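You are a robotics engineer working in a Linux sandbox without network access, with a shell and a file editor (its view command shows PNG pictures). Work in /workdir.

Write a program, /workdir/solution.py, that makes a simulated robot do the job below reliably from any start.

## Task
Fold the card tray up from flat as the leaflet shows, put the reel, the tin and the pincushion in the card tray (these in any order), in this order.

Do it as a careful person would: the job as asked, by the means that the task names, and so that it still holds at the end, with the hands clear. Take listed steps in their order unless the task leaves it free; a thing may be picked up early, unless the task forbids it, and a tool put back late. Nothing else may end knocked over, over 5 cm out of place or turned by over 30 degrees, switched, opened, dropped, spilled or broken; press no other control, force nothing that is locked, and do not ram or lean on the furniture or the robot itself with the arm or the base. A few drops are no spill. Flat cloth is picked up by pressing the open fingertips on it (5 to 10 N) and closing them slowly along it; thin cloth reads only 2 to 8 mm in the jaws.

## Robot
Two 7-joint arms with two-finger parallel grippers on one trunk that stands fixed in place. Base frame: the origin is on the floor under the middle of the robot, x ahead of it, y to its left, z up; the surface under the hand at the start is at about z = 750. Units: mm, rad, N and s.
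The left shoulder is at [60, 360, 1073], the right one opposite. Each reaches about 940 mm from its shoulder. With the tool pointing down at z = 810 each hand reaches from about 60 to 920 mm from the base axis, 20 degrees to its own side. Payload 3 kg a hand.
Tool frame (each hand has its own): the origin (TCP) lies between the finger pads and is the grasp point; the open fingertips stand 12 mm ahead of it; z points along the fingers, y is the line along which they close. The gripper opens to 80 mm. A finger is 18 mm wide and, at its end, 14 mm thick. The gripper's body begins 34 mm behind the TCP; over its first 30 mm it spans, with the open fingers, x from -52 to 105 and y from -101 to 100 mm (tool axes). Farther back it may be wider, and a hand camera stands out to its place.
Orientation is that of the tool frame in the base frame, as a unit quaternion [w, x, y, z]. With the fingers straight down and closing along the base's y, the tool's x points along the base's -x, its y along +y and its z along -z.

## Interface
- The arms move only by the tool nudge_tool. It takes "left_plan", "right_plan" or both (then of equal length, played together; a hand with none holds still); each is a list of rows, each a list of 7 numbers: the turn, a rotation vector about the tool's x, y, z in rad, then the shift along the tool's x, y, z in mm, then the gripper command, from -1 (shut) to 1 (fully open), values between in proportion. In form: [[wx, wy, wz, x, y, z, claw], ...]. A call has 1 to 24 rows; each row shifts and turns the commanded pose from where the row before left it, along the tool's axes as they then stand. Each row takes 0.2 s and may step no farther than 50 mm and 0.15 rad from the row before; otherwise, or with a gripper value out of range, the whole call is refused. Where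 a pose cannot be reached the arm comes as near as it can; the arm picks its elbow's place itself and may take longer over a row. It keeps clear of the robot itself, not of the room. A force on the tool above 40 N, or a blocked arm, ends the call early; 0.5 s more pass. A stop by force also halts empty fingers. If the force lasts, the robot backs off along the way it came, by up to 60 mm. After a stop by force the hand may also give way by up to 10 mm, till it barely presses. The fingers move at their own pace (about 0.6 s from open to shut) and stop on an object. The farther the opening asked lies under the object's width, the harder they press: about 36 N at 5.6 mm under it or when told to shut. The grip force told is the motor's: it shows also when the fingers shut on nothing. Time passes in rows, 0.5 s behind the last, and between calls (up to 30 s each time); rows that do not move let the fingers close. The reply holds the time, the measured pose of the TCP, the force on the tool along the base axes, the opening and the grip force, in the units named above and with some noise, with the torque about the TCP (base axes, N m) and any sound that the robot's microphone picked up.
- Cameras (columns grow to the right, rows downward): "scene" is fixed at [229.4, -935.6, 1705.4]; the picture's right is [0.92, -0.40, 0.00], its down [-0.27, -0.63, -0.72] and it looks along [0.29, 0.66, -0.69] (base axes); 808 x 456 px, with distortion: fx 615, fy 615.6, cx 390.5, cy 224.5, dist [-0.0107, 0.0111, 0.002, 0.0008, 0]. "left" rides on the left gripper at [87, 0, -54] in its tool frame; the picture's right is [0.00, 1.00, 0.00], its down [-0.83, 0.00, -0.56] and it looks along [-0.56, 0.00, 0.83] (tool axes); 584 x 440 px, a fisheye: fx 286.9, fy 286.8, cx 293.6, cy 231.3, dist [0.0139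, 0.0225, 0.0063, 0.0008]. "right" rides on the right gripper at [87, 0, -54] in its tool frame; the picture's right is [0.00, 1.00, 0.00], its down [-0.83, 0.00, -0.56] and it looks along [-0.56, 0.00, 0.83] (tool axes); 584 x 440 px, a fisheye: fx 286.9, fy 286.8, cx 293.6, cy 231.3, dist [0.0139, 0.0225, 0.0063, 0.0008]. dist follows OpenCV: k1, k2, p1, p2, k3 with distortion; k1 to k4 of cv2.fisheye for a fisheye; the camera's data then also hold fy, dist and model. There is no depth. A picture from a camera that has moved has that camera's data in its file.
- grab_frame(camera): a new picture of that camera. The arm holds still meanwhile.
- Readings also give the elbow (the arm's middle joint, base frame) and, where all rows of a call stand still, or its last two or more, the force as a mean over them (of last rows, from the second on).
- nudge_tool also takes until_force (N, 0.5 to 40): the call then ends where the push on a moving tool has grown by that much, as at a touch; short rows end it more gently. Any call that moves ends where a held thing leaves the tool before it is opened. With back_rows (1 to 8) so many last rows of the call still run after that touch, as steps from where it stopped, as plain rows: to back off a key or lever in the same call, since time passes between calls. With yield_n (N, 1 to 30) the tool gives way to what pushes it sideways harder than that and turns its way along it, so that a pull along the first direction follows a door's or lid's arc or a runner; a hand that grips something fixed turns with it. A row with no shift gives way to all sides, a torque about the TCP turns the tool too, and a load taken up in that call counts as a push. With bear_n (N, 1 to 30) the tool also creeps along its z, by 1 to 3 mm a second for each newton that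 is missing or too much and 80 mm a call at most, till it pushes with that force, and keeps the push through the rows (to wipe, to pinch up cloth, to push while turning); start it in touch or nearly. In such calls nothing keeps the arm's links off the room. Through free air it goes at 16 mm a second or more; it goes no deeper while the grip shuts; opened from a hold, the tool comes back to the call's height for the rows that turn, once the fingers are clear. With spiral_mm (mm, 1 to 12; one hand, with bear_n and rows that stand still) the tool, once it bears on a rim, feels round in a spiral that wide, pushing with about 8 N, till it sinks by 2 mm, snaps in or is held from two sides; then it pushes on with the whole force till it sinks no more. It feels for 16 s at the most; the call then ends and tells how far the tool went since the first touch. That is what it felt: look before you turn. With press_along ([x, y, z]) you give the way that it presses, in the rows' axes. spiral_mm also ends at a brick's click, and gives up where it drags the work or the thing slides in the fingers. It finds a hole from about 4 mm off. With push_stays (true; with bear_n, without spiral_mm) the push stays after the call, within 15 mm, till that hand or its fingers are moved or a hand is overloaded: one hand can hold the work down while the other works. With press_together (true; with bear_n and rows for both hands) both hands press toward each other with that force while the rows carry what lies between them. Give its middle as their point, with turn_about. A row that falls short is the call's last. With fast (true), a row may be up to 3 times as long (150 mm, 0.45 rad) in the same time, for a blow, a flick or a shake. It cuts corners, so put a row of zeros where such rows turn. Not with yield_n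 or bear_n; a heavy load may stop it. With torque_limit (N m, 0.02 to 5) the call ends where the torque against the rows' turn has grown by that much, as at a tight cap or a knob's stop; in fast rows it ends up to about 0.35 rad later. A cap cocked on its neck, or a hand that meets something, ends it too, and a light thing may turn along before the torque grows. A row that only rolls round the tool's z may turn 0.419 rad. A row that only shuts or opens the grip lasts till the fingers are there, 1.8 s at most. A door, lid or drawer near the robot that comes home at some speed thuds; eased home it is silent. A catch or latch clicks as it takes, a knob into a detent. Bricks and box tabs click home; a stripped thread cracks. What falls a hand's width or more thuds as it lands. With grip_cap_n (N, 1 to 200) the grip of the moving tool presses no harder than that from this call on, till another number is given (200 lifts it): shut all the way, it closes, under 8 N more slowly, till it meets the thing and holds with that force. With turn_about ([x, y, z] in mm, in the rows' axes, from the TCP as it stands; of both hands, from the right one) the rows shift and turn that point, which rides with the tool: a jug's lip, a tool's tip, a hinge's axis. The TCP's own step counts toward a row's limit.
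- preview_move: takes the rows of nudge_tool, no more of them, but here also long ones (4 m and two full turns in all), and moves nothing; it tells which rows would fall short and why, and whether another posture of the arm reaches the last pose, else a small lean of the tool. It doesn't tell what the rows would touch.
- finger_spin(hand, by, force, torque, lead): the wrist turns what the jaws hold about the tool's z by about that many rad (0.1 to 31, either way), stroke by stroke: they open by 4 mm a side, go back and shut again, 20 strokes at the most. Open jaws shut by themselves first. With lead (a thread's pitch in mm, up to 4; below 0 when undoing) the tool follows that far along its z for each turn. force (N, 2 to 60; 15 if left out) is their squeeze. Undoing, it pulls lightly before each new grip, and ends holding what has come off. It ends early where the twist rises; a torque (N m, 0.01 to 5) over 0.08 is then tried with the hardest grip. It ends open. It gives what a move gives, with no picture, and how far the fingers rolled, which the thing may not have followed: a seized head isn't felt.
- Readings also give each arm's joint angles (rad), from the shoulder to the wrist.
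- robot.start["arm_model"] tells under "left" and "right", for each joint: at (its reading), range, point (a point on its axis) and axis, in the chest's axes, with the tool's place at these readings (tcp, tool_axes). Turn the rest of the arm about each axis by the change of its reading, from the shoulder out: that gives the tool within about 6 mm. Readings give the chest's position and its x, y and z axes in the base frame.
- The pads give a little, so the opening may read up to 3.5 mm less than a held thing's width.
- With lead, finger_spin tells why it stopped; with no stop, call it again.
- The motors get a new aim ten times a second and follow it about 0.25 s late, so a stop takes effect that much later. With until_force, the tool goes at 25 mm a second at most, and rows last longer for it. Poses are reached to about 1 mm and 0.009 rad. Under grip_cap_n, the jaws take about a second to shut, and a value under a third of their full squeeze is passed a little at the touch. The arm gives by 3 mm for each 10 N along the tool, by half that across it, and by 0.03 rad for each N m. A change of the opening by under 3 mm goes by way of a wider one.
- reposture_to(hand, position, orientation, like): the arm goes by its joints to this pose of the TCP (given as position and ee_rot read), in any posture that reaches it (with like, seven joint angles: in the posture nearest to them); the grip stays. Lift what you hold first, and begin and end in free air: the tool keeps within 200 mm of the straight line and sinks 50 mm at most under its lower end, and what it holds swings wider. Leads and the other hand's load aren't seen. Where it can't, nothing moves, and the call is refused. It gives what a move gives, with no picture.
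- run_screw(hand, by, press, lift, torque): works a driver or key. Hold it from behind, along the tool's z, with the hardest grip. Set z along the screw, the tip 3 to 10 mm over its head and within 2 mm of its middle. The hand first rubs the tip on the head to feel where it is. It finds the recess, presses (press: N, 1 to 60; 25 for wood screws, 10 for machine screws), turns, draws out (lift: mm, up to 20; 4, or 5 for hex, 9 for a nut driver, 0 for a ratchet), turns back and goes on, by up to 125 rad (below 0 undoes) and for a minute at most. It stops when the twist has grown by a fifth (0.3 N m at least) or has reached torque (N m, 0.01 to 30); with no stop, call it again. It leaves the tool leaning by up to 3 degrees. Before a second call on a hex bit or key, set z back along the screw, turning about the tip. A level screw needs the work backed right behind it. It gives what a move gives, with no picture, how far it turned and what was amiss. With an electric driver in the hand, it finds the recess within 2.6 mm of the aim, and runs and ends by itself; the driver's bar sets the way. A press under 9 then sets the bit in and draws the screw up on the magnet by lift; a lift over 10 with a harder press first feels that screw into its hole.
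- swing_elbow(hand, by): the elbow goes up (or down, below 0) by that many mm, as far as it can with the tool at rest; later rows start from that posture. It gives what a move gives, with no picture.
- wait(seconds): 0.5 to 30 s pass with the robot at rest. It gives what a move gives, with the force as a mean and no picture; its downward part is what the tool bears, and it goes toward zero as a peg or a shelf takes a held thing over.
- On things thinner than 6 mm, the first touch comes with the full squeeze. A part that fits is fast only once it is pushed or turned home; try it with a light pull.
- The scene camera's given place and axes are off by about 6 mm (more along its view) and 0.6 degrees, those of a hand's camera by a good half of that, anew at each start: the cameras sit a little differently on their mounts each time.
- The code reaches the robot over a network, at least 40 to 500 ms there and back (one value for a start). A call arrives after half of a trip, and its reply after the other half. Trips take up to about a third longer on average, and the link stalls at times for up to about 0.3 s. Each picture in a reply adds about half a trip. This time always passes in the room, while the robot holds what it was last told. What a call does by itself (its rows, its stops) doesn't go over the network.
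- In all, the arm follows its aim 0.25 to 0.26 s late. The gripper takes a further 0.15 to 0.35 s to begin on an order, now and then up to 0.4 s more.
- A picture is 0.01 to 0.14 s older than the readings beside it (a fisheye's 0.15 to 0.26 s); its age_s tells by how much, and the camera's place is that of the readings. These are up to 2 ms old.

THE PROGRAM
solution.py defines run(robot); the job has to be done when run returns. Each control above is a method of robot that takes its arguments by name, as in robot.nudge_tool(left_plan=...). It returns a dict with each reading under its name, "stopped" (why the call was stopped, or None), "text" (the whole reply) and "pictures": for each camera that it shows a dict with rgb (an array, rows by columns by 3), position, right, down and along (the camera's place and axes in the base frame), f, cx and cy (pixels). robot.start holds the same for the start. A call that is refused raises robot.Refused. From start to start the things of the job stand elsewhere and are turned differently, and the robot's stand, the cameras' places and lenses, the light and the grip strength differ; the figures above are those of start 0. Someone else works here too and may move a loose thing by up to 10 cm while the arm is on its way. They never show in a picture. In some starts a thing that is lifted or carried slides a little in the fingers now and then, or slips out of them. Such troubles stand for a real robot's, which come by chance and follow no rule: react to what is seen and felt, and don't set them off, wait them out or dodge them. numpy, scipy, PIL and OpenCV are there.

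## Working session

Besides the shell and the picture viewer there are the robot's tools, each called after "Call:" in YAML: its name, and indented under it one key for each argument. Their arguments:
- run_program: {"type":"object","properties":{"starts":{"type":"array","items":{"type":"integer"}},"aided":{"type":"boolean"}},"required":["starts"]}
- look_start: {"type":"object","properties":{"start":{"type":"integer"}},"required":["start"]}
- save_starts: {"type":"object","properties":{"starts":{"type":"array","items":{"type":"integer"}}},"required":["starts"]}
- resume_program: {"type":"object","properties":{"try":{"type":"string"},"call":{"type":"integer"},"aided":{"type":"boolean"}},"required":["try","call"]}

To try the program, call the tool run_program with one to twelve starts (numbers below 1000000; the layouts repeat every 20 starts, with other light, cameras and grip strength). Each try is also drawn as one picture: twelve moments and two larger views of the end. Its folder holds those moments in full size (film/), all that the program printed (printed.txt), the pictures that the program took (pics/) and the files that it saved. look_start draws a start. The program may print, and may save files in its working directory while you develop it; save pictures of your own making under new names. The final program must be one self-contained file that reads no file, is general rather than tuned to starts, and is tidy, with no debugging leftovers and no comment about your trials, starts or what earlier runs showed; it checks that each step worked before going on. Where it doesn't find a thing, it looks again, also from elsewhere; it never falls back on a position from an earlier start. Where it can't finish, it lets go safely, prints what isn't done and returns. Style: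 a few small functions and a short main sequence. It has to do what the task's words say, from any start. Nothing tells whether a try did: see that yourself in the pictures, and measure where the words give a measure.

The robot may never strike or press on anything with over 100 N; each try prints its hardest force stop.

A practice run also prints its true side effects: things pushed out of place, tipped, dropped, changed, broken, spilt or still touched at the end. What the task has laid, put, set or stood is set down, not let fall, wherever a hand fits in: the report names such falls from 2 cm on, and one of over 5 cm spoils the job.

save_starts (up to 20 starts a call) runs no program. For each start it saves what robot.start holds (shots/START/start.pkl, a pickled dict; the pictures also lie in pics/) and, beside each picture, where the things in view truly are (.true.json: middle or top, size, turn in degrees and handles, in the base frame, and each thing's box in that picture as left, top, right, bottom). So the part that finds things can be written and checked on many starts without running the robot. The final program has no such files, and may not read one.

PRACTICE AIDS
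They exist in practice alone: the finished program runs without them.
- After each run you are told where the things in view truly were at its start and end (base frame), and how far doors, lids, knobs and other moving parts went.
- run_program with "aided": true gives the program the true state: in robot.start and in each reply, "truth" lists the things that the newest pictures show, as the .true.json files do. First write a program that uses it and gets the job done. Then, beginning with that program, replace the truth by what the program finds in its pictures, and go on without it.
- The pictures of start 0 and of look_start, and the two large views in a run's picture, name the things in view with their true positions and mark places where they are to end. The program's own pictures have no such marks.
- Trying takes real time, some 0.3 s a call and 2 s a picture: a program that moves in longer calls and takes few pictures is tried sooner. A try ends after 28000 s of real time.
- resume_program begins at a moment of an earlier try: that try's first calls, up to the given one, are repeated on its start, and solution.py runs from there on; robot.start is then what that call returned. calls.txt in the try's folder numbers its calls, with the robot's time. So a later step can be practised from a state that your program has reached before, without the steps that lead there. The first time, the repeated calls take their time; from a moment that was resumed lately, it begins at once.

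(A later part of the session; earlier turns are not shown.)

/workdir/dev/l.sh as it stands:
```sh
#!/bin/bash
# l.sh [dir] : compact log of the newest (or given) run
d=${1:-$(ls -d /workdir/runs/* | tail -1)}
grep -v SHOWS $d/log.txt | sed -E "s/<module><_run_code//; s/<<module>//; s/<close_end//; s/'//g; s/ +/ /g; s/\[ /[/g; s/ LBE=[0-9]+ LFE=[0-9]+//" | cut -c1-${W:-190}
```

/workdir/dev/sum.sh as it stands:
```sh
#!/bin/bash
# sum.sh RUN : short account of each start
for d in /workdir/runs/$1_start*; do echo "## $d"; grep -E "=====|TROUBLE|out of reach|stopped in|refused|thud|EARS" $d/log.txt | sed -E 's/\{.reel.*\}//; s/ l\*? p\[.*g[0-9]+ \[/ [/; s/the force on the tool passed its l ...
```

Call:
run_program:
  starts: [0,10,11,14,17,18]
  aided: true

```text
start 0: the program ran to its end; ended at 617 s after 333 calls; force stops 1, the hardest at 40 N; side effects: none; picture: runs/079_start0/film.png
truly, at the start (base frame, mm): card tray middle [562.0, -28.0, 751.0], turned 78.0 degrees; reel middle [585.0, -404.0, 774.0], turned -109.0 degrees; card tray inside top [558.0, -28.0, 753.0], turned 78.0 degrees; tin middle [502.0, -370.0, 764.0], turned 116.0 degrees; pincushion middle [598.0, 286.0, 767.0], turned 129.0 degrees; card tray left inner wall middle [521.0, -226.0, 751.0], turned to 0.0 degrees (shut 90.0, open 0.0); card tray right wall top middle [597.0, 138.0, 751.0], turned to 0.0 degrees (shut 90.0, open 0.0); card tray right inner wall middle [603.0, 169.0, 751.0], turned to 0.0 degrees (shut 90.0, open 0.0); card tray right outer wall middle [590.0, 106.0, 751.0], turned to 0.0 degrees (shut 90.0, open 0.0); card tray right back ear middle [497.0, 123.0, 751.0], turned to 0.0 degrees (shut 90.0, open 0.0); card tray left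 wall top middle [528.0, -195.0, 751.0], turned to 0.0 degrees (shut 90.0, open 0.0); card tray left outer wall middle [534.0, -163.0, 751.0], turned to 0.0 degrees (shut 90.0, open 0.0); card tray left front ear middle [627.0, -179.0, 751.0], turned to 0.0 degrees (shut 90.0, open 0.0); card tray right front ear middle [682.0, 84.0, 751.0], turned to 0.0 degrees (shut 90.0, open 0.0); card tray left back ear middle [443.0, -141.0, 751.0], turned to 0.0 degrees (shut 90.0, open 0.0); card tray back wall middle [468.0, -9.0, 751.0], turned to 0.0 degrees (shut 90.0, open 0.0)
truly, at the end (base frame, mm): card tray middle [519.0, -59.0, 751.0], turned 130.0 degrees; reel middle [519.0, -60.0, 777.0], turned -109.0 degrees; card tray inside top [516.0, -62.0, 753.0], turned 130.0 degrees; tin middle [555.0, -104.0, 767.0], turned 116.0 degrees; pincushion middle [482.0, -21.0, 770.0], turned 129.0 degrees; card tray left wall top middle [586.0, -140.0, 810.0], turned to 88.0 degrees (shut 90.0, open 0.0); card tray right wall top middle [452.0, 22.0, 810.0], turned to 79.7 degrees (shut 90.0, open 0.0); card tray back wall middle [468.0, -102.0, 781.0], turned to 89.7 degrees (shut 90.0, open 0.0); card tray front wall middle [572.0, -15.0, 781.0], turned to 85.5 degrees (shut 90.0, open 0.0); card tray left inner wall middle [584.0, -137.0, 781.0], turned to 91.3 degrees (shut 90.0, open 0.0); card tray right inner wall middle [454.0, 19.0, 782.0], turned to 99.5 degrees (shut 90.0, open 0.0); card tray left outer wall middle [588.0, -143.0, 781.0], turned to 89.5 degrees (shut 90.0, open 0.0); card tray right outer wall middle [449.0, 24.0, 781.0], turned to 89.6 degrees (shut 90.0, open 0.0); card tray left back ear middle [558.0, -163.0, 779.0], turned to 89.6 degrees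 (shut 90.0, open 0.0); card tray right front ear middle [482.0, 47.0, 781.0], turned to 89.6 degrees (shut 90.0, open 0.0); leaflet middle [916.0, -178.0, 883.0], turned -94.0 degrees
truly, parts that move: card tray left inner wall turns from 90 (shut) to 0 (open) degrees: 0 at the start, 0 to 138.1 on the way, 91.3 at the end; card tray right wall top turns from 90 (shut) to 0 (open) degrees: 0 at the start, 0 to 81 on the way, 79.7 at the end; card tray right inner wall turns from 90 (shut) to 0 (open) degrees: 0 at the start, -0.1 to 135.8 on the way, 99.5 at the end; card tray right outer wall turns from 90 (shut) to 0 (open) degrees: 0 at the start, -0.1 to 90.5 on the way, 89.6 at the end; card tray right back ear turns from 90 (shut) to 0 (open) degrees: 0 at the start, -7.8 to 160 on the way, 89.6 at the end; card tray left wall top turns from 90 (shut) to 0 (open) degrees: 0 at the start, 0 to 89.5 on the way, 88 at the end; card tray left outer wall turns from 90 (shut) to 0 (open) degrees: 0 at the start, -0.1 to 90.6 on the way, 89.5 at the end; card tray left front ear turns from 90 (shut) to 0 (open) degrees: 0 at the start, -6.1 to 157.5 on the way, 89.5 at the end
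The tray is folded and the three things are in it.

start 10: the program ran to its end; ended at 983 s after 571 calls; force stops 3, the hardest at 42 N; side effects: none; picture: runs/079_start10/film.png
truly, at the start (base frame, mm): card tray middle [562.0, -11.0, 751.0], turned -52.0 degrees; reel middle [412.0, -232.0, 774.0], turned -152.0 degrees; card tray inside top [565.0, -8.0, 753.0], turned -52.0 degrees; tin middle [565.0, -296.0, 764.0], turned -102.0 degrees; pincushion middle [563.0, 459.0, 767.0], turned 78.0 degrees; card tray right front ear middle [572.0, -175.0, 751.0], turned to 0.0 degrees (shut 90.0, open 0.0); card tray left back ear middle [552.0, 153.0, 751.0], turned to 0.0 degrees (shut 90.0, open 0.0); card tray front wall middle [487.0, -70.0, 751.0], turned to 0.0 degrees (shut 90.0, open 0.0); card tray right outer wall middle [647.0, -119.0, 751.0], turned to 0.0 degrees (shut 90.0, open 0.0); card tray right wall top middle [667.0, -144.0, 751.0], turned to 0.0 degrees (shut 90.0, open 0.0); card tray back wall middle [637.0, 49.0, 751.0], turned to 0.0 degrees (shut 90.0, open 0.0); card tray right inner wall middle [687.0, -169.0, 751.0], turned to 0.0 degrees (shut 90.0, open 0.0); card tray left outer wall middle [477.0, 97.0, 751.0], turned to 0.0 degrees (shut 90.0, open 0.0); card tray left wall top middle [457.0, 123.0, 751.0], turned to 0.0 degrees (shut 90.0, open 0.0); card tray left inner wall middle [437.0, 147.0, 751.0], turned to 0.0 degrees (shut 90.0, open 0.0); card tray right back ear middle [720.0, -58.0, 751.0], turned to 0.0 degrees (shut 90.0, open 0.0)
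truly, at the end (base frame, mm): card tray middle [542.0, 68.0, 751.0], turned -135.0 degrees; reel middle [544.0, 73.0, 777.0], turned -147.0 degrees; card tray inside top [545.0, 65.0, 753.0], turned -135.0 degrees; tin middle [503.0, 32.0, 767.0], turned -106.0 degrees; pincushion middle [586.0, 103.0, 770.0], turned 83.0 degrees; card tray right wall top middle [467.0, -6.0, 810.0], turned to 79.6 degrees (shut 90.0, open 0.0); card tray left wall top middle [617.0, 142.0, 810.0], turned to 85.4 degrees (shut 90.0, open 0.0); card tray back wall middle [590.0, 19.0, 781.0], turned to 85.0 degrees (shut 90.0, open 0.0); card tray front wall middle [495.0, 116.0, 781.0], turned to 89.9 degrees (shut 90.0, open 0.0); card tray right inner wall middle [470.0, -3.0, 782.0], turned to 99.6 degrees (shut 90.0, open 0.0); card tray right back ear middle [495.0, -34.0, 782.0], turned to 89.5 degrees (shut 90.0, open 0.0); card tray right outer wall middle [465.0, -8.0, 781.0], turned to 89.6 degrees (shut 90.0, open 0.0); card tray left inner wall middle [614.0, 140.0, 782.0], turned to 93.8 degrees (shut 90.0, open 0.0); card tray right front ear middle [441.0, 20.0, 779.0], turned to 89.6 degrees (shut 90.0, open 0.0); card tray left back ear middle [644.0, 114.0, 782.0], turned to 89.5 degrees (shut 90.0, open 0.0); card tray left outer wall middle [619.0, 145.0, 781.0], turned to 89.5 degrees (shut 90.0, open 0.0)
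truly, parts that move: card tray right front ear turns from 90 (shut) to 0 (open) degrees: 0 at the start, -6.3 to 163.5 on the way, 89.6 at the end; card tray left back ear turns from 90 (shut) to 0 (open) degrees: 0 at the start, -4 to 160.5 on the way, 89.5 at the end; card tray front wall turns from 90 (shut) to 0 (open) degrees: 0 at the start, 0 to 140.1 on the way, 89.9 at the end; card tray right outer wall turns from 90 (shut) to 0 (open) degrees: 0 at the start, -0.1 to 90.5 on the way, 89.6 at the end; card tray right wall top turns from 90 (shut) to 0 (open) degrees: 0 at the start, 0 to 80.8 on the way, 79.6 at the end; card tray back wall turns from 90 (shut) to 0 (open) degrees: 0 at the start, 0 to 138.4 on the way, 85 at the end; card tray right inner wall turns from 90 (shut) to 0 (open) degrees: 0 at the start, -0.1 to 133.2 on the way, 99.6 at the end; card tray left outer wall turns from 90 (shut) to 0 (open) degrees: 0 at the start, -8.5 to 90.5 on the way, 89.5 at the end
fold_ears: stopped in row 8 (left hand): the force on the tool passed its limit at 42 N (the readings are from after the stop); the commanded pose is now the measured one
close_end: the tabs have not clicked
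The tray is folded and the three things are in it.

start 11: the program ran to its end; ended at 370 s after 198 calls; force stops 1, the hardest at 40 N; side effects: none; picture: runs/079_start11/film.png
truly, at the start (base frame, mm): card tray middle [534.0, 67.0, 751.0], turned 74.0 degrees; reel middle [564.0, -291.0, 774.0], turned -118.0 degrees; card tray inside top [530.0, 68.0, 753.0], turned 74.0 degrees; tin middle [657.0, -258.0, 764.0], turned -45.0 degrees; pincushion middle [566.0, 355.0, 767.0], turned 33.0 degrees; card tray right outer wall middle [572.0, 199.0, 751.0], turned to 0.0 degrees (shut 90.0, open 0.0); card tray right wall top middle [581.0, 230.0, 751.0], turned to 0.0 degrees (shut 90.0, open 0.0); card tray right back ear middle [481.0, 223.0, 751.0], turned to 0.0 degrees (shut 90.0, open 0.0); card tray right inner wall middle [590.0, 261.0, 751.0], turned to 0.0 degrees (shut 90.0, open 0.0); card tray right front ear middle [662.0, 170.0, 751.0], turned to 0.0 degrees (shut 90.0, open 0.0); card tray back wall middle [442.0, 94.0, 751.0], turned to 0.0 degrees (shut 90.0, open 0.0); card tray front wall middle [625.0, 41.0, 751.0], turned to 0.0 degrees (shut 90.0, open 0.0); card tray left inner wall middle [478.0, -126.0, 751.0], turned to 0.0 degrees (shut 90.0, open 0.0); card tray left front ear middle [587.0, -88.0, 751.0], turned to 0.0 degrees (shut 90.0, open 0.0); card tray left wall top middle [486.0, -96.0, 751.0], turned to 0.0 degrees (shut 90.0, open 0.0); card tray left outer wall middle [495.0, -65.0, 751.0], turned to 0.0 degrees (shut 90.0, open 0.0)
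truly, at the end (base frame, mm): card tray middle [529.0, -99.0, 752.0], turned -2.0 degrees; reel middle [564.0, -291.0, 774.0], turned -118.0 degrees; card tray inside top [530.0, -95.0, 753.0], turned -2.0 degrees; tin middle [657.0, -258.0, 764.0], turned -45.0 degrees; pincushion middle [568.0, 373.0, 767.0], turned 33.0 degrees; card tray back wall middle [532.0, -25.0, 780.0], turned to 76.5 degrees (shut 90.0, open 0.0); card tray right back ear middle [666.0, -29.0, 778.0], turned to -0.9 degrees (shut 90.0, open 0.0); card tray left back ear middle [397.0, -21.0, 779.0], turned to -0.9 degrees (shut 90.0, open 0.0); card tray front wall middle [527.0, -192.0, 763.0], turned to 23.3 degrees (shut 90.0, open 0.0); card tray right outer wall middle [667.0, -103.0, 752.0], turned to 0.2 degrees (shut 90.0, open 0.0); card tray right wall top middle [699.0, -103.0, 752.0], turned to 0.5 degrees (shut 90.0, open 0.0); card tray left outer wall middle [392.0, -95.0, 751.0], turned to -1.3 degrees (shut 90.0, open 0.0); card tray left front ear middle [392.0, -187.0, 762.0], turned to -1.3 degrees (shut 90.0, open 0.0); card tray right inner wall middle [731.0, -104.0, 752.0], turned to 0.4 degrees (shut 90.0, open 0.0); card tray left wall top middle [360.0, -94.0, 751.0], turned to -1.2 degrees (shut 90.0, open 0.0); card tray right front ear middle [661.0, -194.0, 762.0], turned to -0.2 degrees (shut 90.0, open 0.0)
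truly, parts that move: card tray right outer wall turns from 90 (shut) to 0 (open) degrees: 0 at the start, 0 to 0.5 on the way, 0.2 at the end; card tray right wall top turns from 90 (shut) to 0 (open) degrees: 0 at the start, 0 to 0.5 on the way, 0.5 at the end; card tray right back ear turns from 90 (shut) to 0 (open) degrees: 0 at the start, -6.7 to 6.6 on the way, -0.9 at the end; card tray right inner wall turns from 90 (shut) to 0 (open) degrees: 0 at the start, 0 to 0.5 on the way, 0.4 at the end; card tray right front ear turns from 90 (shut) to 0 (open) degrees: 0 at the start, -0.2 to 0 on the way, -0.2 at the end; card tray back wall turns from 90 (shut) to 0 (open) degrees: 0 at the start, 0 to 140.2 on the way, 76.5 at the end; card tray front wall turns from 90 (shut) to 0 (open) degrees: 0 at the start, 0 to 54.2 on the way, 23.3 at the end; card tray left inner wall turns from 90 (shut) to 0 (open) degrees: 0 at the start, -0.8 to 0.2 on the way, -0.8 at the end
slide_blank: the fingers have come down on the card
bend_wall: a pose is out of reach
bend_wall: a pose is out of reach
bend_wall: the tray is not found
bend_wall: the tray is not found
bend_wall: the tray is not found
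bend_wall: the tray is not found
Not done: the tray is not folded; the reel is not in the tray; the tin is not in the tray; the pincushion is not in the tray

start 14: the program ran to its end; ended at 302 s after 161 calls; force stops 0; side effects: kit tray back is still touched; kit tray front is still touched; picture: runs/079_start14/film.png
truly, at the start (base frame, mm): card tray middle [574.0, -32.0, 751.0], turned 134.0 degrees; reel middle [596.0, -257.0, 774.0], turned -111.0 degrees; card tray inside top [571.0, -35.0, 753.0], turned 134.0 degrees; tin middle [501.0, -312.0, 764.0], turned -100.0 degrees; pincushion middle [547.0, 384.0, 767.0], turned 36.0 degrees; card tray right front ear middle [547.0, 130.0, 751.0], turned to 0.0 degrees (shut 90.0, open 0.0); card tray left back ear middle [601.0, -194.0, 751.0], turned to 0.0 degrees (shut 90.0, open 0.0); card tray back wall middle [505.0, -99.0, 751.0], turned to 0.0 degrees (shut 90.0, open 0.0); card tray right inner wall middle [433.0, 112.0, 751.0], turned to 0.0 degrees (shut 90.0, open 0.0); card tray right wall top middle [455.0, 89.0, 751.0], turned to 0.0 degrees (shut 90.0, open 0.0); card tray right outer wall middle [477.0, 66.0, 751.0], turned to 0.0 degrees (shut 90.0, open 0.0); card tray front wall middle [642.0, 35.0, 751.0], turned to 0.0 degrees (shut 90.0, open 0.0); card tray left outer wall middle [670.0, -130.0, 751.0], turned to 0.0 degrees (shut 90.0, open 0.0); card tray right back ear middle [412.0, -2.0, 751.0], turned to 0.0 degrees (shut 90.0, open 0.0); card tray left wall top middle [693.0, -153.0, 751.0], turned to 0.0 degrees (shut 90.0, open 0.0); card tray left inner wall middle [715.0, -176.0, 751.0], turned to 0.0 degrees (shut 90.0, open 0.0)
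truly, at the end (base frame, mm): card tray middle [623.0, -10.0, 880.0], turned 126.0 degrees; reel middle [585.0, -400.0, 774.0], turned -111.0 degrees; card tray inside top [620.0, -12.0, 881.0], turned 126.0 degrees; tin middle [501.0, -312.0, 764.0], turned -100.0 degrees; pincushion middle [547.0, 384.0, 767.0], turned 36.0 degrees; card tray front wall middle [695.0, 41.0, 907.0], turned to 34.5 degrees (shut 90.0, open 0.0); card tray back wall middle [555.0, -59.0, 894.0], turned to 59.6 degrees (shut 90.0, open 0.0); card tray right front ear middle [615.0, 150.0, 907.0], turned to -0.5 degrees (shut 90.0, open 0.0); card tray left front ear middle [773.0, -68.0, 905.0], turned to -0.8 degrees (shut 90.0, open 0.0); card tray right back ear middle [478.0, 51.0, 895.0], turned to 0.6 degrees (shut 90.0, open 0.0); card tray left back ear middle [635.0, -168.0, 892.0], turned to -0.6 degrees (shut 90.0, open 0.0); card tray right outer wall middle [543.0, 102.0, 881.0], turned to 0.0 degrees (shut 90.0, open 0.0); card tray left outer wall middle [704.0, -121.0, 879.0], turned to 0.1 degrees (shut 90.0, open 0.0); card tray right wall top middle [524.0, 128.0, 881.0], turned to 0.8 degrees (shut 90.0, open 0.0); card tray left wall top middle [723.0, -148.0, 878.0], turned to -0.1 degrees (shut 90.0, open 0.0); card tray right inner wall middle [505.0, 154.0, 882.0], turned to 0.9 degrees (shut 90.0, open 0.0)
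truly, parts that move: card tray right front ear turns from 90 (shut) to 0 (open) degrees: 0 at the start, -0.5 to 0 on the way, -0.5 at the end; card tray left back ear turns from 90 (shut) to 0 (open) degrees: 0 at the start, -0.6 to 6.5 on the way, -0.6 at the end; card tray back wall turns from 90 (shut) to 0 (open) degrees: 0 at the start, 0 to 73.8 on the way, 59.6 at the end; card tray right inner wall turns from 90 (shut) to 0 (open) degrees: 0 at the start, 0 to 1 on the way, 0.9 at the end; card tray right wall top turns from 90 (shut) to 0 (open) degrees: 0 at the start, 0 to 1 on the way, 0.8 at the end; card tray right outer wall turns from 90 (shut) to 0 (open) degrees: 0 at the start, -0.3 to 1.5 on the way, 0 at the end; card tray front wall turns from 90 (shut) to 0 (open) degrees: 0 at the start, 0 to 55.8 on the way, 34.5 at the end; card tray left outer wall turns from 90 (shut) to 0 (open) degrees: 0 at the start, 0 to 1.6 on the way, 0.1 at the end
bend_wall: a pose is out of reach
bend_wall: a pose is out of reach
bend_wall: a pose is out of reach
bend_wall: a pose is out of reach
bend_wall: a pose is out of reach
bend_wall: a pose is out of reach
Not done: the tray is not folded; the reel is not in the tray; the tin is not in the tray; the pincushion is not in the tray

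start 17: the program ran to its end; ended at 768 s after 369 calls; force stops 0; side effects: none; picture: runs/079_start17/film.png
truly, at the start (base frame, mm): card tray middle [645.0, 57.0, 751.0], turned -120.0 degrees; reel middle [532.0, -352.0, 774.0], turned -112.0 degrees; card tray inside top [649.0, 55.0, 753.0], turned -120.0 degrees; tin middle [587.0, -228.0, 764.0], turned -112.0 degrees; pincushion middle [585.0, 376.0, 767.0], turned 46.0 degrees; card tray left front ear middle [631.0, 220.0, 751.0], turned to 0.0 degrees (shut 90.0, open 0.0); card tray front wall middle [562.0, 105.0, 751.0], turned to 0.0 degrees (shut 90.0, open 0.0); card tray right inner wall middle [544.0, -118.0, 751.0], turned to 0.0 degrees (shut 90.0, open 0.0); card tray right wall top middle [560.0, -90.0, 751.0], turned to 0.0 degrees (shut 90.0, open 0.0); card tray left outer wall middle [714.0, 175.0, 751.0], turned to 0.0 degrees (shut 90.0, open 0.0); card tray right outer wall middle [576.0, -62.0, 751.0], turned to 0.0 degrees (shut 90.0, open 0.0); card tray left wall top middle [731.0, 203.0, 751.0], turned to 0.0 degrees (shut 90.0, open 0.0); card tray right back ear middle [659.0, -107.0, 751.0], turned to 0.0 degrees (shut 90.0, open 0.0); card tray left inner wall middle [747.0, 231.0, 751.0], turned to 0.0 degrees (shut 90.0, open 0.0); card tray right front ear middle [496.0, -12.0, 751.0], turned to 0.0 degrees (shut 90.0, open 0.0); card tray left back ear middle [794.0, 126.0, 751.0], turned to 0.0 degrees (shut 90.0, open 0.0)
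truly, at the end (base frame, mm): card tray middle [555.0, 104.0, 751.0], turned -127.0 degrees; reel middle [554.0, 104.0, 777.0], turned -109.0 degrees; card tray inside top [559.0, 102.0, 753.0], turned -127.0 degrees; tin middle [520.0, 58.0, 767.0], turned -108.0 degrees; pincushion middle [584.0, 148.0, 770.0], turned 49.0 degrees; card tray left wall top middle [619.0, 188.0, 810.0], turned to 79.4 degrees (shut 90.0, open 0.0); card tray right wall top middle [492.0, 20.0, 810.0], turned to 81.7 degrees (shut 90.0, open 0.0); card tray front wall middle [502.0, 144.0, 781.0], turned to 89.8 degrees (shut 90.0, open 0.0); card tray back wall middle [610.0, 63.0, 781.0], turned to 86.2 degrees (shut 90.0, open 0.0); card tray left inner wall middle [616.0, 185.0, 782.0], turned to 99.8 degrees (shut 90.0, open 0.0); card tray right inner wall middle [495.0, 23.0, 782.0], turned to 97.5 degrees (shut 90.0, open 0.0); card tray left outer wall middle [621.0, 191.0, 781.0], turned to 89.6 degrees (shut 90.0, open 0.0); card tray right outer wall middle [490.0, 17.0, 781.0], turned to 89.6 degrees (shut 90.0, open 0.0); card tray left front ear middle [589.0, 210.0, 779.0], turned to 89.6 degrees (shut 90.0, open 0.0); card tray left back ear middle [649.0, 165.0, 781.0], turned to 89.6 degrees (shut 90.0, open 0.0); card tray right back ear middle [523.0, -3.0, 781.0], turned to 89.6 degrees (shut 90.0, open 0.0)
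truly, parts that move: card tray left front ear turns from 90 (shut) to 0 (open) degrees: 0 at the start, -9.5 to 161.4 on the way, 89.6 at the end; card tray front wall turns from 90 (shut) to 0 (open) degrees: 0 at the start, 0 to 141.7 on the way, 89.8 at the end; card tray right inner wall turns from 90 (shut) to 0 (open) degrees: 0 at the start, 0 to 137.5 on the way, 97.5 at the end; card tray right wall top turns from 90 (shut) to 0 (open) degrees: 0 at the start, 0 to 82.9 on the way, 81.7 at the end; card tray left outer wall turns from 90 (shut) to 0 (open) degrees: 0 at the start, -0.1 to 90.5 on the way, 89.6 at the end; card tray right outer wall turns from 90 (shut) to 0 (open) degrees: 0 at the start, 0 to 90.5 on the way, 89.6 at the end; card tray left wall top turns from 90 (shut) to 0 (open) degrees: 0 at the start, 0 to 81.1 on the way, 79.4 at the end; card tray right back ear turns from 90 (shut) to 0 (open) degrees: 0 at the start, -2.9 to 155.4 on the way, 89.6 at the end
The tray is folded and the three things are in it.

start 18: the program ran to its end; ended at 390 s after 212 calls; force stops 1, the hardest at 40 N; side effects: none; picture: runs/079_start18/film.png
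truly, at the start (base frame, mm): card tray middle [458.0, 69.0, 751.0], turned 97.0 degrees; reel middle [659.0, -118.0, 774.0], turned 62.0 degrees; card tray inside top [454.0, 68.0, 753.0], turned 97.0 degrees; tin middle [454.0, -230.0, 764.0], turned -101.0 degrees; pincushion middle [715.0, 408.0, 767.0], turned -34.0 degrees; card tray right front ear middle [536.0, 213.0, 751.0], turned to 0.0 degrees (shut 90.0, open 0.0); card tray right inner wall middle [434.0, 269.0, 751.0], turned to 0.0 degrees (shut 90.0, open 0.0); card tray right wall top middle [438.0, 237.0, 751.0], turned to 0.0 degrees (shut 90.0, open 0.0); card tray right outer wall middle [442.0, 205.0, 751.0], turned to 0.0 degrees (shut 90.0, open 0.0); card tray left front ear middle [567.0, -54.0, 751.0], turned to 0.0 degrees (shut 90.0, open 0.0); card tray left inner wall middle [482.0, -132.0, 751.0], turned to 0.0 degrees (shut 90.0, open 0.0); card tray front wall middle [553.0, 80.0, 751.0], turned to 0.0 degrees (shut 90.0, open 0.0); card tray left wall top middle [478.0, -100.0, 751.0], turned to 0.0 degrees (shut 90.0, open 0.0); card tray right back ear middle [349.0, 191.0, 751.0], turned to 0.0 degrees (shut 90.0, open 0.0); card tray left outer wall middle [474.0, -68.0, 751.0], turned to 0.0 degrees (shut 90.0, open 0.0); leaflet middle [900.0, -22.0, 883.0], turned -109.0 degrees
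truly, at the end (base frame, mm): card tray middle [517.0, 113.0, 751.0], turned -179.0 degrees; reel middle [659.0, -394.0, 774.0], turned 132.0 degrees; card tray inside top [518.0, 109.0, 753.0], turned -179.0 degrees; tin middle [434.0, -290.0, 764.0], turned -101.0 degrees; pincushion middle [715.0, 408.0, 767.0], turned -34.0 degrees; card tray back wall middle [518.0, 24.0, 770.0], turned to 40.2 degrees (shut 90.0, open 0.0); card tray left back ear middle [653.0, 27.0, 770.0], turned to 0.5 degrees (shut 90.0, open 0.0); card tray right back ear middle [384.0, 24.0, 769.0], turned to -0.1 degrees (shut 90.0, open 0.0); card tray front wall middle [516.0, 206.0, 763.0], turned to 22.7 degrees (shut 90.0, open 0.0); card tray right front ear middle [382.0, 204.0, 762.0], turned to -1.2 degrees (shut 90.0, open 0.0); card tray left outer wall middle [655.0, 115.0, 752.0], turned to 0.3 degrees (shut 90.0, open 0.0); card tray left front ear middle [651.0, 207.0, 762.0], turned to -0.2 degrees (shut 90.0, open 0.0); card tray right outer wall middle [380.0, 111.0, 752.0], turned to 0.3 degrees (shut 90.0, open 0.0); card tray left wall top middle [687.0, 115.0, 752.0], turned to 0.5 degrees (shut 90.0, open 0.0); card tray right wall top middle [348.0, 111.0, 752.0], turned to -1.3 degrees (shut 90.0, open 0.0); card tray left inner wall middle [719.0, 115.0, 753.0], turned to 0.5 degrees (shut 90.0, open 0.0)
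truly, parts that move: card tray right front ear turns from 90 (shut) to 0 (open) degrees: 0 at the start, -1.2 to 0 on the way, -1.2 at the end; card tray right inner wall turns from 90 (shut) to 0 (open) degrees: 0 at the start, -1 to 0 on the way, -1 at the end; card tray right wall top turns from 90 (shut) to 0 (open) degrees: 0 at the start, -1.3 to 0 on the way, -1.3 at the end; card tray right outer wall turns from 90 (shut) to 0 (open) degrees: 0 at the start, 0 to 0.3 on the way, 0.3 at the end; card tray left front ear turns from 90 (shut) to 0 (open) degrees: 0 at the start, -0.2 to 0 on the way, -0.2 at the end; card tray left inner wall turns from 90 (shut) to 0 (open) degrees: 0 at the start, 0 to 0.5 on the way, 0.5 at the end; card tray front wall turns from 90 (shut) to 0 (open) degrees: 0 at the start, 0 to 53.9 on the way, 22.7 at the end; card tray left wall top turns from 90 (shut) to 0 (open) degrees: 0 at the start, 0 to 0.5 on the way, 0.5 at the end
bend_wall: a pose is out of reach
bend_wall: the tray is not found
bend_wall: the tray is not found
bend_wall: the tray is not found
bend_wall: the tray is not found
bend_wall: the tray is not found
Not done: the tray is not folded; the reel is not in the tray; the tin is not in the tray; the pincushion is not in the tray
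```

```bash
cd /workdir; dev/sum.sh 079
```

```text
## /workdir/runs/079_start0
   bend_wall['right'] 83 bend_wall<fold_tray  ['right hand out of reach, approached as far as the arm can: row 2 (row 2: the arm would meet the other arm; short by 4.0 mm and 0.0 rad)']
   close_end['right'] 198 tuck_flap<close_end  ['stopped in row 7 (left hand): F> 40 N 
   close_end['right'] 204 press_home<close_end {'bear_n': 15} ['stopped in row 4 (right hand): the held thing left the tool; the commanded pose is now the measured one']
   close_end['right'] 206 press_home<close_end {'bear_n': 30} ['stopped in row 5 (right hand): the held thing left the tool; the commanded pose is now the measured one']
   close_end['right'] 208 press_home<close_end {'bear_n': 2} ['stopped in row 5 (right hand): the held thing left the tool; the commanded pose is now the measured one']
   close_end['left'] 256 press_home<close_end {'bear_n': 2} ['stopped in row 5 (left hand): the held thing left the tool; the commanded pose is now the measured one']
   set_aside: 0; BW=89 FW=85 LBE=89 LFE=89 LIW=91 LOW=89 LWT=88 RBE=89 RFE=89? RIW=99 ROW=89 RWT=79
The tray is folded and the three things are in it.
## /workdir/runs/079_start10
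   bend_wall['left'] 108 bend_wall<fold_tray  ['left hand out of reach, approached as far as the arm can: row 3 (row 3: the arm would meet the other arm; short by 3.0 mm and 0.017 rad)']
   fold_ears['left'] 149 fold_ears<fold_tray  ['stopped in row 19 (left hand): F> 42 N 
   fold_ears['left'] 151 fold_ears<fold_tray  ['stopped in row 8 (left hand): F> 42 N 
   fold_ears['left']    TROUBLE stopped in row 8 (left hand): F> 42 N 
   fold_ears['left']    EARS [[0.54, 0.82], [0.08, 0.22]]
   close_end['left'] 246 tuck_flap<close_end  ['stopped in row 6 (right hand): F> 40 N 
   close_end['left'] 248 tuck_flap<close_end  ['stopped in row 2 (left hand): the held thing left the tool; the commanded pose is now the measured one']
   close_end['left'] 324 release<draw_walls_in  ['stopped in row 3 (left hand): the held thing left the tool; the commanded pose is now the measured one']
   close_end['left'] 383 release<draw_walls_in  ['stopped in row 3 (left hand): the held thing left the tool; the commanded pose is now the measured one']
   close_end['left']    TROUBLE the tabs have not clicked
   close_end['left'] 442 press_home<close_end {'bear_n': 15} ['stopped in row 5 (left hand): the held thing left the tool; the commanded pose is now the measured one']
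   close_end['left'] 443 press_home<close_end {'bear_n': 15} ['stopped in row 1 (left hand): the held thing left the tool; the commanded pose is now the measured one']
   close_end['right'] 493 press_home<close_end {'bear_n': 2} ['stopped in row 5 (right hand): the held thing left the tool; the commanded pose is now the measured one']
   set_aside: 1; BW=85 FW=89 LBE=89 LFE=89? LIW=93 LOW=89 LWT=85 RBE=89 RFE=89 RIW=99 ROW=89 RWT=79
The tray is folded and the three things are in it.
## /workdir/runs/079_start11
   set_aside['pincushion'] 48 touch_table<slide_blank {'until_force': 2} ['stopped in row 9 (left hand): F> 40 N 
   set_aside['pincushion']    TROUBLE the fingers have come down on the card
   bend_wall['left'] 111 bend_wall<fold_tray  ['left hand out of reach, approached as far as the arm can: row 1 (row 1: the arm would meet the other arm; short by 5.0 mm and 0.0 rad)']
   bend_wall['left']    TROUBLE a pose is out of reach
   bend_wall['left'] 122 bend_wall<fold_tray  ['left hand out of reach, approached as far as the arm can: row 14 (row 14: the arm would meet the other arm; short by 3.0 mm and 0.0 rad)']
   bend_wall['left'] 123 bend_wall<fold_tray  ['left hand out of reach, approached as far as the arm can: row 1 (row 1: the arm would meet the other arm; short by 4.0 mm and 0.0 rad)']
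   bend_wall['left'] 127 bend_wall<fold_tray  ['left hand out of reach, approached as far as the arm can: row 6 (row 6: the arm would meet the other arm; short by 7.0 mm and 0.087 rad)']
   bend_wall['left']    TROUBLE a pose is out of reach
   bend_wall['left'] 130 travel<look  ['heard: thud']
   bend_wall['left']    TROUBLE the tray is not found
   bend_wall['left']    TROUBLE the tray is not found
   bend_wall['left']    TROUBLE the tray is not found
   bend_wall['left']    TROUBLE the tray is not found
   set_aside: 1; BW=76 FW=23 LFE=-1 LOW=-1 LWT=-1
Not done: the tray is not folded; the reel is not in the tray; the tin is not in the tray; the pincushion is not in the tray
## /workdir/runs/079_start14
   bend_wall['right'] 99 bend_wall<fold_tray  ['right hand out of reach, approached as far as the arm can: row 1 (row 1: the arm would meet the other arm; short by 5.0 mm and 0.0 rad)']
   bend_wall['right']    TROUBLE a pose is out of reach
   bend_wall['right'] 102 rise<let_go  ['heard: thud']
   bend_wall['right'] 110 bend_wall<fold_tray  ['right hand out of reach, approached as far as the arm can: row 14 (row 14: the arm would meet the other arm; short by 3.0 mm and 0.0 rad)']
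   bend_wall['right'] 111 bend_wall<fold_tray  ['right hand out of reach, approached as far as the arm can: row 1 (row 1: the arm would meet the other arm; short by 5.0 mm and 0.0 rad)']
   bend_wall['right']    TROUBLE a pose is out of reach
   bend_wall['right'] 124 bend_wall<fold_tray  ['right hand out of reach, approached as far as the arm can: row 2 (row 2: the arm would meet the other arm; short by 5.0 mm and 0.0 rad)']
   bend_wall['right']    TROUBLE a pose is out of reach
   bend_wall['right'] 137 bend_wall<fold_tray  ['right hand out of reach, approached as far as the arm can: row 1 (row 1: the arm would meet the other arm; short by 5.0 mm and 0.0 rad)']
   bend_wall['right']    TROUBLE a pose is out of reach
   bend_wall['right'] 148 bend_wall<fold_tray  ['right hand out of reach, approached as far as the arm can: row 9 (row 9: the arm would meet the other arm; short by 5.0 mm and 0.0 rad)']
   bend_wall['right']    TROUBLE a pose is out of reach
   bend_wall['right'] 159 bend_wall<fold_tray  ['right hand out of reach, approached as far as the arm can: row 9 (row 9: the arm would meet the other arm; short by 5.0 mm and 0.0 rad)']
   bend_wall['right']    TROUBLE a pose is out of reach
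   set_aside: 1; BW=39 FW=25
Not done: the tray is not folded; the reel is not in the tray; the tin is not in the tray; the pincushion is not in the tray
## /workdir/runs/079_start17
   bend_wall['left'] 103 bend_wall<fold_tray  ['left hand out of reach, approached as far as the arm can: row 5 (row 5: the arm would meet the other arm; short by 3.0 mm and 0.017 rad)']
   close_end['right'] 277 press_home<close_end {'bear_n': 2} ['stopped in row 5 (right hand): the held thing left the tool; the commanded pose is now the measured one']
   set_aside: 1; BW=86 FW=89 LBE=89 LFE=89 LIW=99 LOW=89 LWT=79 RBE=89? RFE=89 RIW=97 ROW=89 RWT=81
The tray is folded and the three things are in it.
## /workdir/runs/079_start18
   set_aside['reel'] 67 touch_table<slide_blank {'until_force': 2} ['stopped in row 7 (left hand): F> 40 N 
   bend_wall['right'] 123 bend_wall<fold_tray  ['right hand out of reach, approached as far as the arm can: row 1 (row 1: the arm would meet the other arm; short by 5.0 mm and 0.0 rad)']
   bend_wall['right']    TROUBLE a pose is out of reach
   bend_wall['right'] 127 travel<look  ['heard: thud']
   bend_wall['right']    TROUBLE the tray is not found
   bend_wall['right']    TROUBLE the tray is not found
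   bend_wall['right']    TROUBLE the tray is not found
   bend_wall['right']    TROUBLE the tray is not found
   bend_wall['right']    TROUBLE the tray is not found
   set_aside: 2; BW=40 FW=22 RFE=-1 RIW=-1? RWT=-1
Not done: the tray is not folded; the reel is not in the tray; the tin is not in the tray; the pincushion is not in the tray
```

```bash
cd /workdir && W=140 dev/l.sh runs/079_start18 | grep -E "^(6[4-9]|12[2-7]) "; echo; W=140 dev/l.sh runs/079_start11 | grep -E "^(4[5-9]|5[0-9]) " | grep -E "touch|lower"; echo; W=140 dev/l.sh runs/079_start10 | grep -E "^(14[5-9]|15[01]) |^13[89] |^14[0-4] LOOK"; echo;  W=150 dev/l.sh runs/079_start10 | awk '/===== close_end/{c++} c==1' | grep -E "LOOK|FIT|draw_walls_in .bear|keep_down<draw_walls_in .bear_n: 8|tuck_flap|press_home .bear_n: 30|press_home l" | sed -E 's/\{bear_n: ([0-9]+).*\}/b\1/' | head -48
```

```text
64 travel<slide_blank l* p[190.8 91.6 140.2] F[0.2 -0.3 0.6] w0.1 g16 | r* p[-190.6 91.3 139.8] F[0.6 -0.3 -0.7] w0.0 g15 
65 slide_blank<fold_tray l* p[182.1 90.1 63.3] F[0.1 0.6 1. ] w0.1 g16 | r* p[-182.8 91.6 64.8] F[0.3 0.6 -0.4] w0.0 g16 
66 lower<slide_blank {until_force: 8} l* p[183.3 89.8 17.7] F[0.2 1.3 0.1] w0.1 g16 | r* p[-182.2 89.3 18.3] F[-1.1 0. -0.3] w0.0 g15 
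67 touch_table<slide_blank {until_force: 2} l* p[183.1 90.4 13.1] F[0.3 0.1 0.6] w14.0 g0 | r p[-182.5 89.3 18.5] F[-0.3 -0.9 0.3] w0.0 g15 
68 touch_table<slide_blank {until_force: 2} l p[183. 90.1 12.5] F[-0.4 -0.7 0.1] w0.0 g0 | r* p[-183.3 89. 12.6] F[0.8 0.6 0.5] w0.0 g15 
69 clamp<slide_blank {bear_n: 8.0} l p[183. 90.1 12.5] F[-0.6 -0.9 0.7] w0.0 g0 | r* p[-171. 89. 12.8] F[0.3 0.5 0.8] w0.0 g15 
122 bend_wall<fold_tray l* p[0.5 -132. 20.8] F[0.4 -7.5 2.4] w80.4 g0 | r* p[1.2 93.9 61.3] F[-1.3 6.7 6.5] w79.8 g0 
123 bend_wall<fold_tray l* p[0.5 -132. 20.8] F[-0.1 -6.7 3.2] w80.4 g0 | r* p[1.2 93.9 61.3] F[-1.6 6.5 5.6] w79.8 g0 [right hand out of rea
124 release<let_go l* p[0.7 -131.9 21. ] F[-0.9 -4. 1.2] w80.4 g0 | r* p[1. 94.7 61.9] F[0.4 2.7 0.3] w79.8 g0 
125 let_go<let_go_safely l* p[-1.5 -140.1 20. ] F[0.4 -0.7 -0.4] w80.4 g0 | r* p[1.3 104.3 61.6] F[-1.1 1.4 0.3] w79.8 g0 
126 rise<let_go l* p[-1.1 -141. 169.2] F[0.3 -1.4 -0.3] w80.4 g0 | r* p[0.7 103.6 171.7] F[-0.8 0.8 -0.3] w79.8 g0 
127 travel<look l* p[305.7 -171.6 229.8] F[-0.1 -0.7 0.2] w80.4 g0 | r* p[0.2 -1.3 201.4] F[0.3 0.1 0.3] w79.8 g0 [heard: thud]

47 lower<slide_blank {until_force: 8} l* p[183.7 89.7 19.4] F[0.3 0.6 0. ] w0.0 g29 | r* p[-181.3 88.9 18.5] F[0.7 -0.4 0. ] w0.0 g28 
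48 touch_table<slide_blank {until_force: 2} l* p[183.6 89.9 14.7] F[0.3 -1.9 2.2] w14.0 g0 | r p[-181.4 89.4 18.8] F[0.8 -0.2 0.3] w0.0 g29 
56 lower<slide_blank {until_force: 8} l* p[183.4 90. 17.4] F[0.4 0. -0.1] w0.0 g26 | r* p[-184.2 91.2 17.7] F[0.2 0.6 -0.1] w0.0 g28 
57 touch_table<slide_blank {until_force: 2} l* p[182.6 89.4 12.8] F[-0.2 0. 0.7] w0.0 g26 | r p[-184.7 91.3 18. ] F[0.8 0.4 1. ] w0.0 g28 
58 touch_table<slide_blank {until_force: 2} l p[182.6 89.4 12.9] F[-0.7 0.6 -0.2] w0.0 g26 | r* p[-184.9 90.7 12.4] F[-0. -0.3 0.6] w0.0 g28

138 pinch_wall<hold_wall l p[162.1 1.5 137.1] F[0.1 0.3 -0.1] w0.2 g28 | r* p[-78.2 -73.5 85.6] F[0.6 -0.5 1.2] w60.0 g0 
139 lower<pinch_wall {until_force: 8} l p[162.2 1.3 137. ] F[-0.6 -0.4 -0.3] w0.2 g28 | r* p[-77.9 -67.2 35.8] F[-0.7 0.9 -1.1] w60.0 g0 
145 fold_ears<fold_tray l* p[72.8 -36. 43.2] F[-0.3 0.8 -0.8] w0.2 g28 | r p[-76.6 -67.6 35.7] F[-4.6 0.4 12.5] w2.5 g36 
146 fold_ears<fold_tray l* p[144.1 -40. 92.3] F[0.2 0. -0.7] w0.2 g28 | r p[-76.5 -67.6 35.6] F[-2.9 1.4 12.5] w2.5 g36 
147 fold_ears<fold_tray l* p[147.2 108.9 91.8] F[0.4 -0.1 -0.5] w0.2 g28 | r p[-76.4 -67.6 35.6] F[-3. 0.1 13.1] w2.5 g36 
148 lower<fold_ears {until_force: 8} l* p[148.7 108.8 42.4] F[0.1 0.6 -0.1] w0.2 g28 | r p[-76.3 -67.6 35.5] F[-2.4 -0.7 13.9] w2.5 g36 
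149 fold_ears<fold_tray l* p[133.7 36.6 46.5] F[4.6 4.8 4.4] w0.2 g0 | r p[-89. -77.7 36.4] F[-5.5 -4.6 0.4] w2.5 g36 [stopped in row 19 (le
150 keep_down<fold_ears {bear_n: 14, push_stays: True} l p[133.9 36.8 46.4] F[4.7 5.2 5.3] w0.2 g0 | r* p[-88.8 -77.8 36.3] F[-8.3 -2.1 11.6
151 fold_ears<fold_tray l* p[118.6 31.5 47.8] F[3.9 3.6 3.6] w0.2 g0 | r p[-98. -85.1 36. ] F[-4.9 -3. 2.8] w2.7 g36 [stopped in row 8 (left

210 LOOK left BW=69 FW=76 LIW=1? RBE=80 RFE=87
 FIT 15 [517.3 32.4] 48.5 0.6 err [-1.6 0.9] -0.5
232 draw_walls_in b7 l p[97. -2.6 71.1] F[-0.9 -0.4 2.1] w47.5 g0 | r* p[-106.7 0.2 74.4] F[-0.6 -0.5 6.7] w79.6 g0 
234 keep_down<draw_walls_in b10 l p[97. -2.6 71.1] F[-0.7 0.3 1.9] w47.5 g1 | r* p[-104.1 0.3 73.4] F[-1.3 0.4 9.2] w70.1 g
236 keep_down<draw_walls_in b10 l p[97. -2.6 71.1] F[0.1 -0.2 2.7] w47.5 g1 | r* p[-101.2 0.8 71.5] F[-0.6 1.4 11.1] w59.4 
238 keep_down<draw_walls_in b10 l p[97. -2.6 71.1] F[-0.3 0.4 2.7] w47.5 g1 | r* p[-99.7 0.5 70.1] F[0.4 -0.3 9.1] w49.7 g0
240 keep_down<draw_walls_in b10 l p[97. -2.6 71.1] F[-0.2 -0.3 2.3] w47.5 g1 | r* p[-95.7 0.6 67.9] F[-0.5 1.9 8.8] w38.9 g
242 keep_down<draw_walls_in b8 l p[97. -2.6 71.1] F[0.7 -0.5 1.8] w47.5 g1 | r* p[-95.5 0.5 69.5] F[1.4 0.6 8.9] w45.7 g0 
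243 tuck_flap l* p[94.9 -0. 64.7] F[0.1 0.1 2.7] w42.5 g0 | r p[-95.7 0.5 69.5] F[0.3 0.7 9.6] w45.7 g0 
244 tuck_flap l* p[96.5 0.9 54.8] F[0.3 -0.1 2.3] w34.8 g1 | r p[-95.7 0.5 69.5] F[0.2 1.8 8.6] w45.7 g0 
245 tuck_flap l* p[99.7 1.1 47.9] F[1.9 0.2 1.5] w24.3 g2 | r p[-95.6 0.4 69.4] F[0. -0.4 8.1] w45.7 g0 
246 tuck_flap l* p[97.5 0.7 33. ] F[0.2 0.4 -0.1] w26.4 g3 | r p[-95.1 0.3 69.8] F[0.4 0.6 1.7] w46.1 g0 [stopped in row 6 (right hand): the force on 
247 keep_down<tuck_flap b8 l p[97.4 0.5 33. ] F[-0.3 0.2 0.3] w26.4 g2 | r* p[-94.6 0.3 68.9] F[-0.7 -0.5 8.4] w46.0 g0 
248 tuck_flap l* p[97.5 0.2 32.6] F[0.6 0.7 0.1] w26.1 g2 | r p[-94.6 0.1 68.8] F[-0.5 -1.4 8.5] w46.0 g0 [stopped in row 2 (left hand): the held thin
249 tuck_flap l* p[97.6 0.3 32.3] F[-1.2 2. 2.5] w25.9 g2 | r p[-94.6 0.1 68.8] F[0.6 -1. 7.2] w46.0 g0 
250 tuck_flap l* p[105.4 0.4 31.2] F[2.8 1.1 0. ] w8.6 g25 | r p[-94.8 -0.1 68.8] F[0.3 0.5 7.5] w46.3 g0 
251 press_home l* p[104.3 0. 31.6] F[-2.3 -0.4 0.1] w12.8 g1 | r p[-94.6 -1. 66.8] F[1. -2.3 6.9] w45.5 g0 
252 press_home l* p[104.9 0.3 31.2] F[1.1 0.4 -0.2] w10.6 g6 | r p[-94.4 -1. 66.7] F[0.1 -1. 8.4] w45.5 g0 
254 press_home b30 l* p[105.4 -1.1 28.7] F[-1.8 11.9 30.1] w10.4 g5 | r p[-94.7 -1.2 66.4] F[1.1 -3.7 7.6] w45.5 g0 
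256 press_home l* p[104.2 0.2 29.5] F[1.2 1.1 3.5] w14.2 g1 | r p[-95.2 -0.8 65.1] F[-1.8 -2.5 8.4] w45.9 g0 
257 press_home l* p[104.3 0. 29.4] F[-1.7 1.9 5.5] w9.6 g6 | r p[-95.1 -0.8 64.8] F[0.6 -1. 9. ] w46.1 g0 
259 press_home b30 l* p[104.4 -0.4 28.8] F[-3.4 9.6 29.2] w9.6 g6 | r p[-95.4 -0.8 64.9] F[1. -1.3 8.1] w46.1 g0 
261 press_home l* p[104.1 0. 29.5] F[-2. 0.6 1.6] w13.9 g1 | r p[-95.5 -0.8 64.9] F[-0.5 -0.7 6.8] w45.9 g0 
262 press_home l* p[104.5 -0.2 29.5] F[-1.9 1.7 3.1] w10.0 g1 | r p[-95.5 -0.8 64.9] F[-0.2 -1.5 6.6] w45.8 g0 
264 press_home b30 l* p[104.5 -0.8 28.7] F[-4.8 12.5 27.4] w10.0 g1 | r p[-95.4 -0.5 64.8] F[0. -3.3 7.8] w45.6 g0 
269 draw_walls_in b7 l p[104.9 -0.1 29.4] F[0.1 0.1 3.2] w10.8 g4 | r* p[-108.5 -0.5 70.5] F[-0.3 -0.8 6.4] w79.8 g0 
271 keep_down<draw_walls_in b10 l p[105.2 0. 29.4] F[0.7 0.4 2.9] w10.7 g4 | r* p[-107.3 -2.2 70.6] F[-4.7 0.2 9.1] w70.0 g
273 keep_down<draw_walls_in b10 l p[106.4 0.3 29.5] F[3.6 1.7 2.9] w10.7 g5 | r* p[-105. -2.6 70.2] F[-6.5 -0.5 10. ] w60.0
275 keep_down<draw_walls_in b10 l p[107.5 0.6 29.5] F[5.7 1.4 2.2] w11.1 g5 | r* p[-103.3 -3.4 70.7] F[-9.3 -0.8 9.8] w50.5
277 keep_down<draw_walls_in b10 l p[104.8 -0.2 29.4] F[-0.9 0.5 3.2] w10.9 g4 | r* p[-99.2 -2.4 57.2] F[0. -2.8 4.9] w39.5 
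279 keep_down<draw_walls_in b8 l p[104.8 -0.2 29.4] F[-0.3 1.2 3.3] w11.0 g5 | r* p[-98.4 -2.1 54.7] F[0.2 -0.7 7.9] w45.7 
280 press_home l* p[104.8 -0.2 29.5] F[1.1 -0.1 3.1] w15.3 g1 | r p[-98.3 -2. 54.7] F[-0.4 -1.1 8.4] w45.7 g0 
281 press_home l* p[104.6 -0.3 29.5] F[-0.5 0.1 3.3] w10.9 g6 | r p[-98.2 -2.1 54.7] F[-1. -1.4 9. ] w45.7 g0 
283 press_home b30 l* p[104.4 -0.5 28.9] F[-4.2 9.5 30.2] w11.0 g7 | r p[-98.6 -2. 54.8] F[0.3 -1.7 7.7] w45.5 g0 
285 press_home l* p[104.5 0.9 29.5] F[-1.1 0.9 0.7] w15.0 g0 | r p[-98.2 -2. 54.6] F[0.2 0.1 9.2] w45.8 g0 
286 press_home l* p[104.6 0.9 29.5] F[-3. 1.4 0.3] w10.7 g18 | r p[-98. -1.9 54.6] F[-0. -0.6 9.9] w45.8 g0 
288 press_home b30 l* p[104.5 0.7 29.3] F[-3.7 13.8 29.1] w10.7 g18 | r p[-98.3 -1.8 54.7] F[-0.7 -2.2 7.7] w45.5 g0 
290 press_home l* p[104.3 0.8 29.6] F[-1.6 0.6 1.6] w14.5 g0 | r p[-97.9 -1.9 54.6] F[-1.1 -1.5 7.9] w45.9 g0 
291 press_home l* p[104.5 0.4 29.6] F[-3.5 1.3 2.1] w11.0 g5 | r p[-97.9 -2. 54.6] F[-0.3 -1.3 8.4] w45.9 g0 
293 press_home b30 l* p[104.6 -0.3 29. ] F[-4.4 10.7 26.4] w11.1 g5 | r p[-98.3 -1.8 54.6] F[0.1 -1.8 7.7] w45.6 g0 
298 draw_walls_in b7 l p[105.3 0.8 29.3] F[0.5 0.9 5.3] w10.4 g3 | r* p[-109. 1.1 69.4] F[-0.8 2.6 6.7] w79.4 g0 
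300 keep_down<draw_walls_in b10 l p[105.4 0.7 29.3] F[-0.5 1.5 5.1] w10.4 g3 | r* p[-106.8 0.7 68.9] F[-1.8 -0.4 8.8] w70.1
302 keep_down<draw_walls_in b10 l p[106. 0.8 29.4] F[0.7 0.5 4.6] w10.4 g2 | r* p[-105. -0. 67.8] F[-6.6 0. 8.9] w60.1 g0 
304 keep_down<draw_walls_in b10 l p[106.6 1. 29.4] F[2.1 1.2 3.8] w10.2 g3 | r* p[-103.1 -1.2 67.8] F[-6.3 -2.7 9. ] w50.5 
306 keep_down<draw_walls_in b10 l p[107.4 0.7 29.2] F[4.9 2.6 4.6] w10.8 g4 | r* p[-100.5 -1.4 67.9] F[-5.4 -3.4 11.1] w39.
308 keep_down<draw_walls_in b8 l p[107.2 0.6 29.2] F[4.1 1.6 5.4] w10.6 g4 | r* p[-100.1 -0.4 67.6] F[-3.2 -0.9 8. ] w46.4 
309 press_home l* p[105.5 0.8 29.5] F[0.3 -0.2 2.6] w14.8 g1 | r p[-100. -0.3 67.6] F[-3.6 -0.6 8. ] w46.4 g0 
310 press_home l* p[107. 1. 29.5] F[3.6 0.5 5.4] w9.7 g17 | r p[-99.9 -0.3 67.6] F[-2.5 -2. 8. ] w46.4 g1 
```

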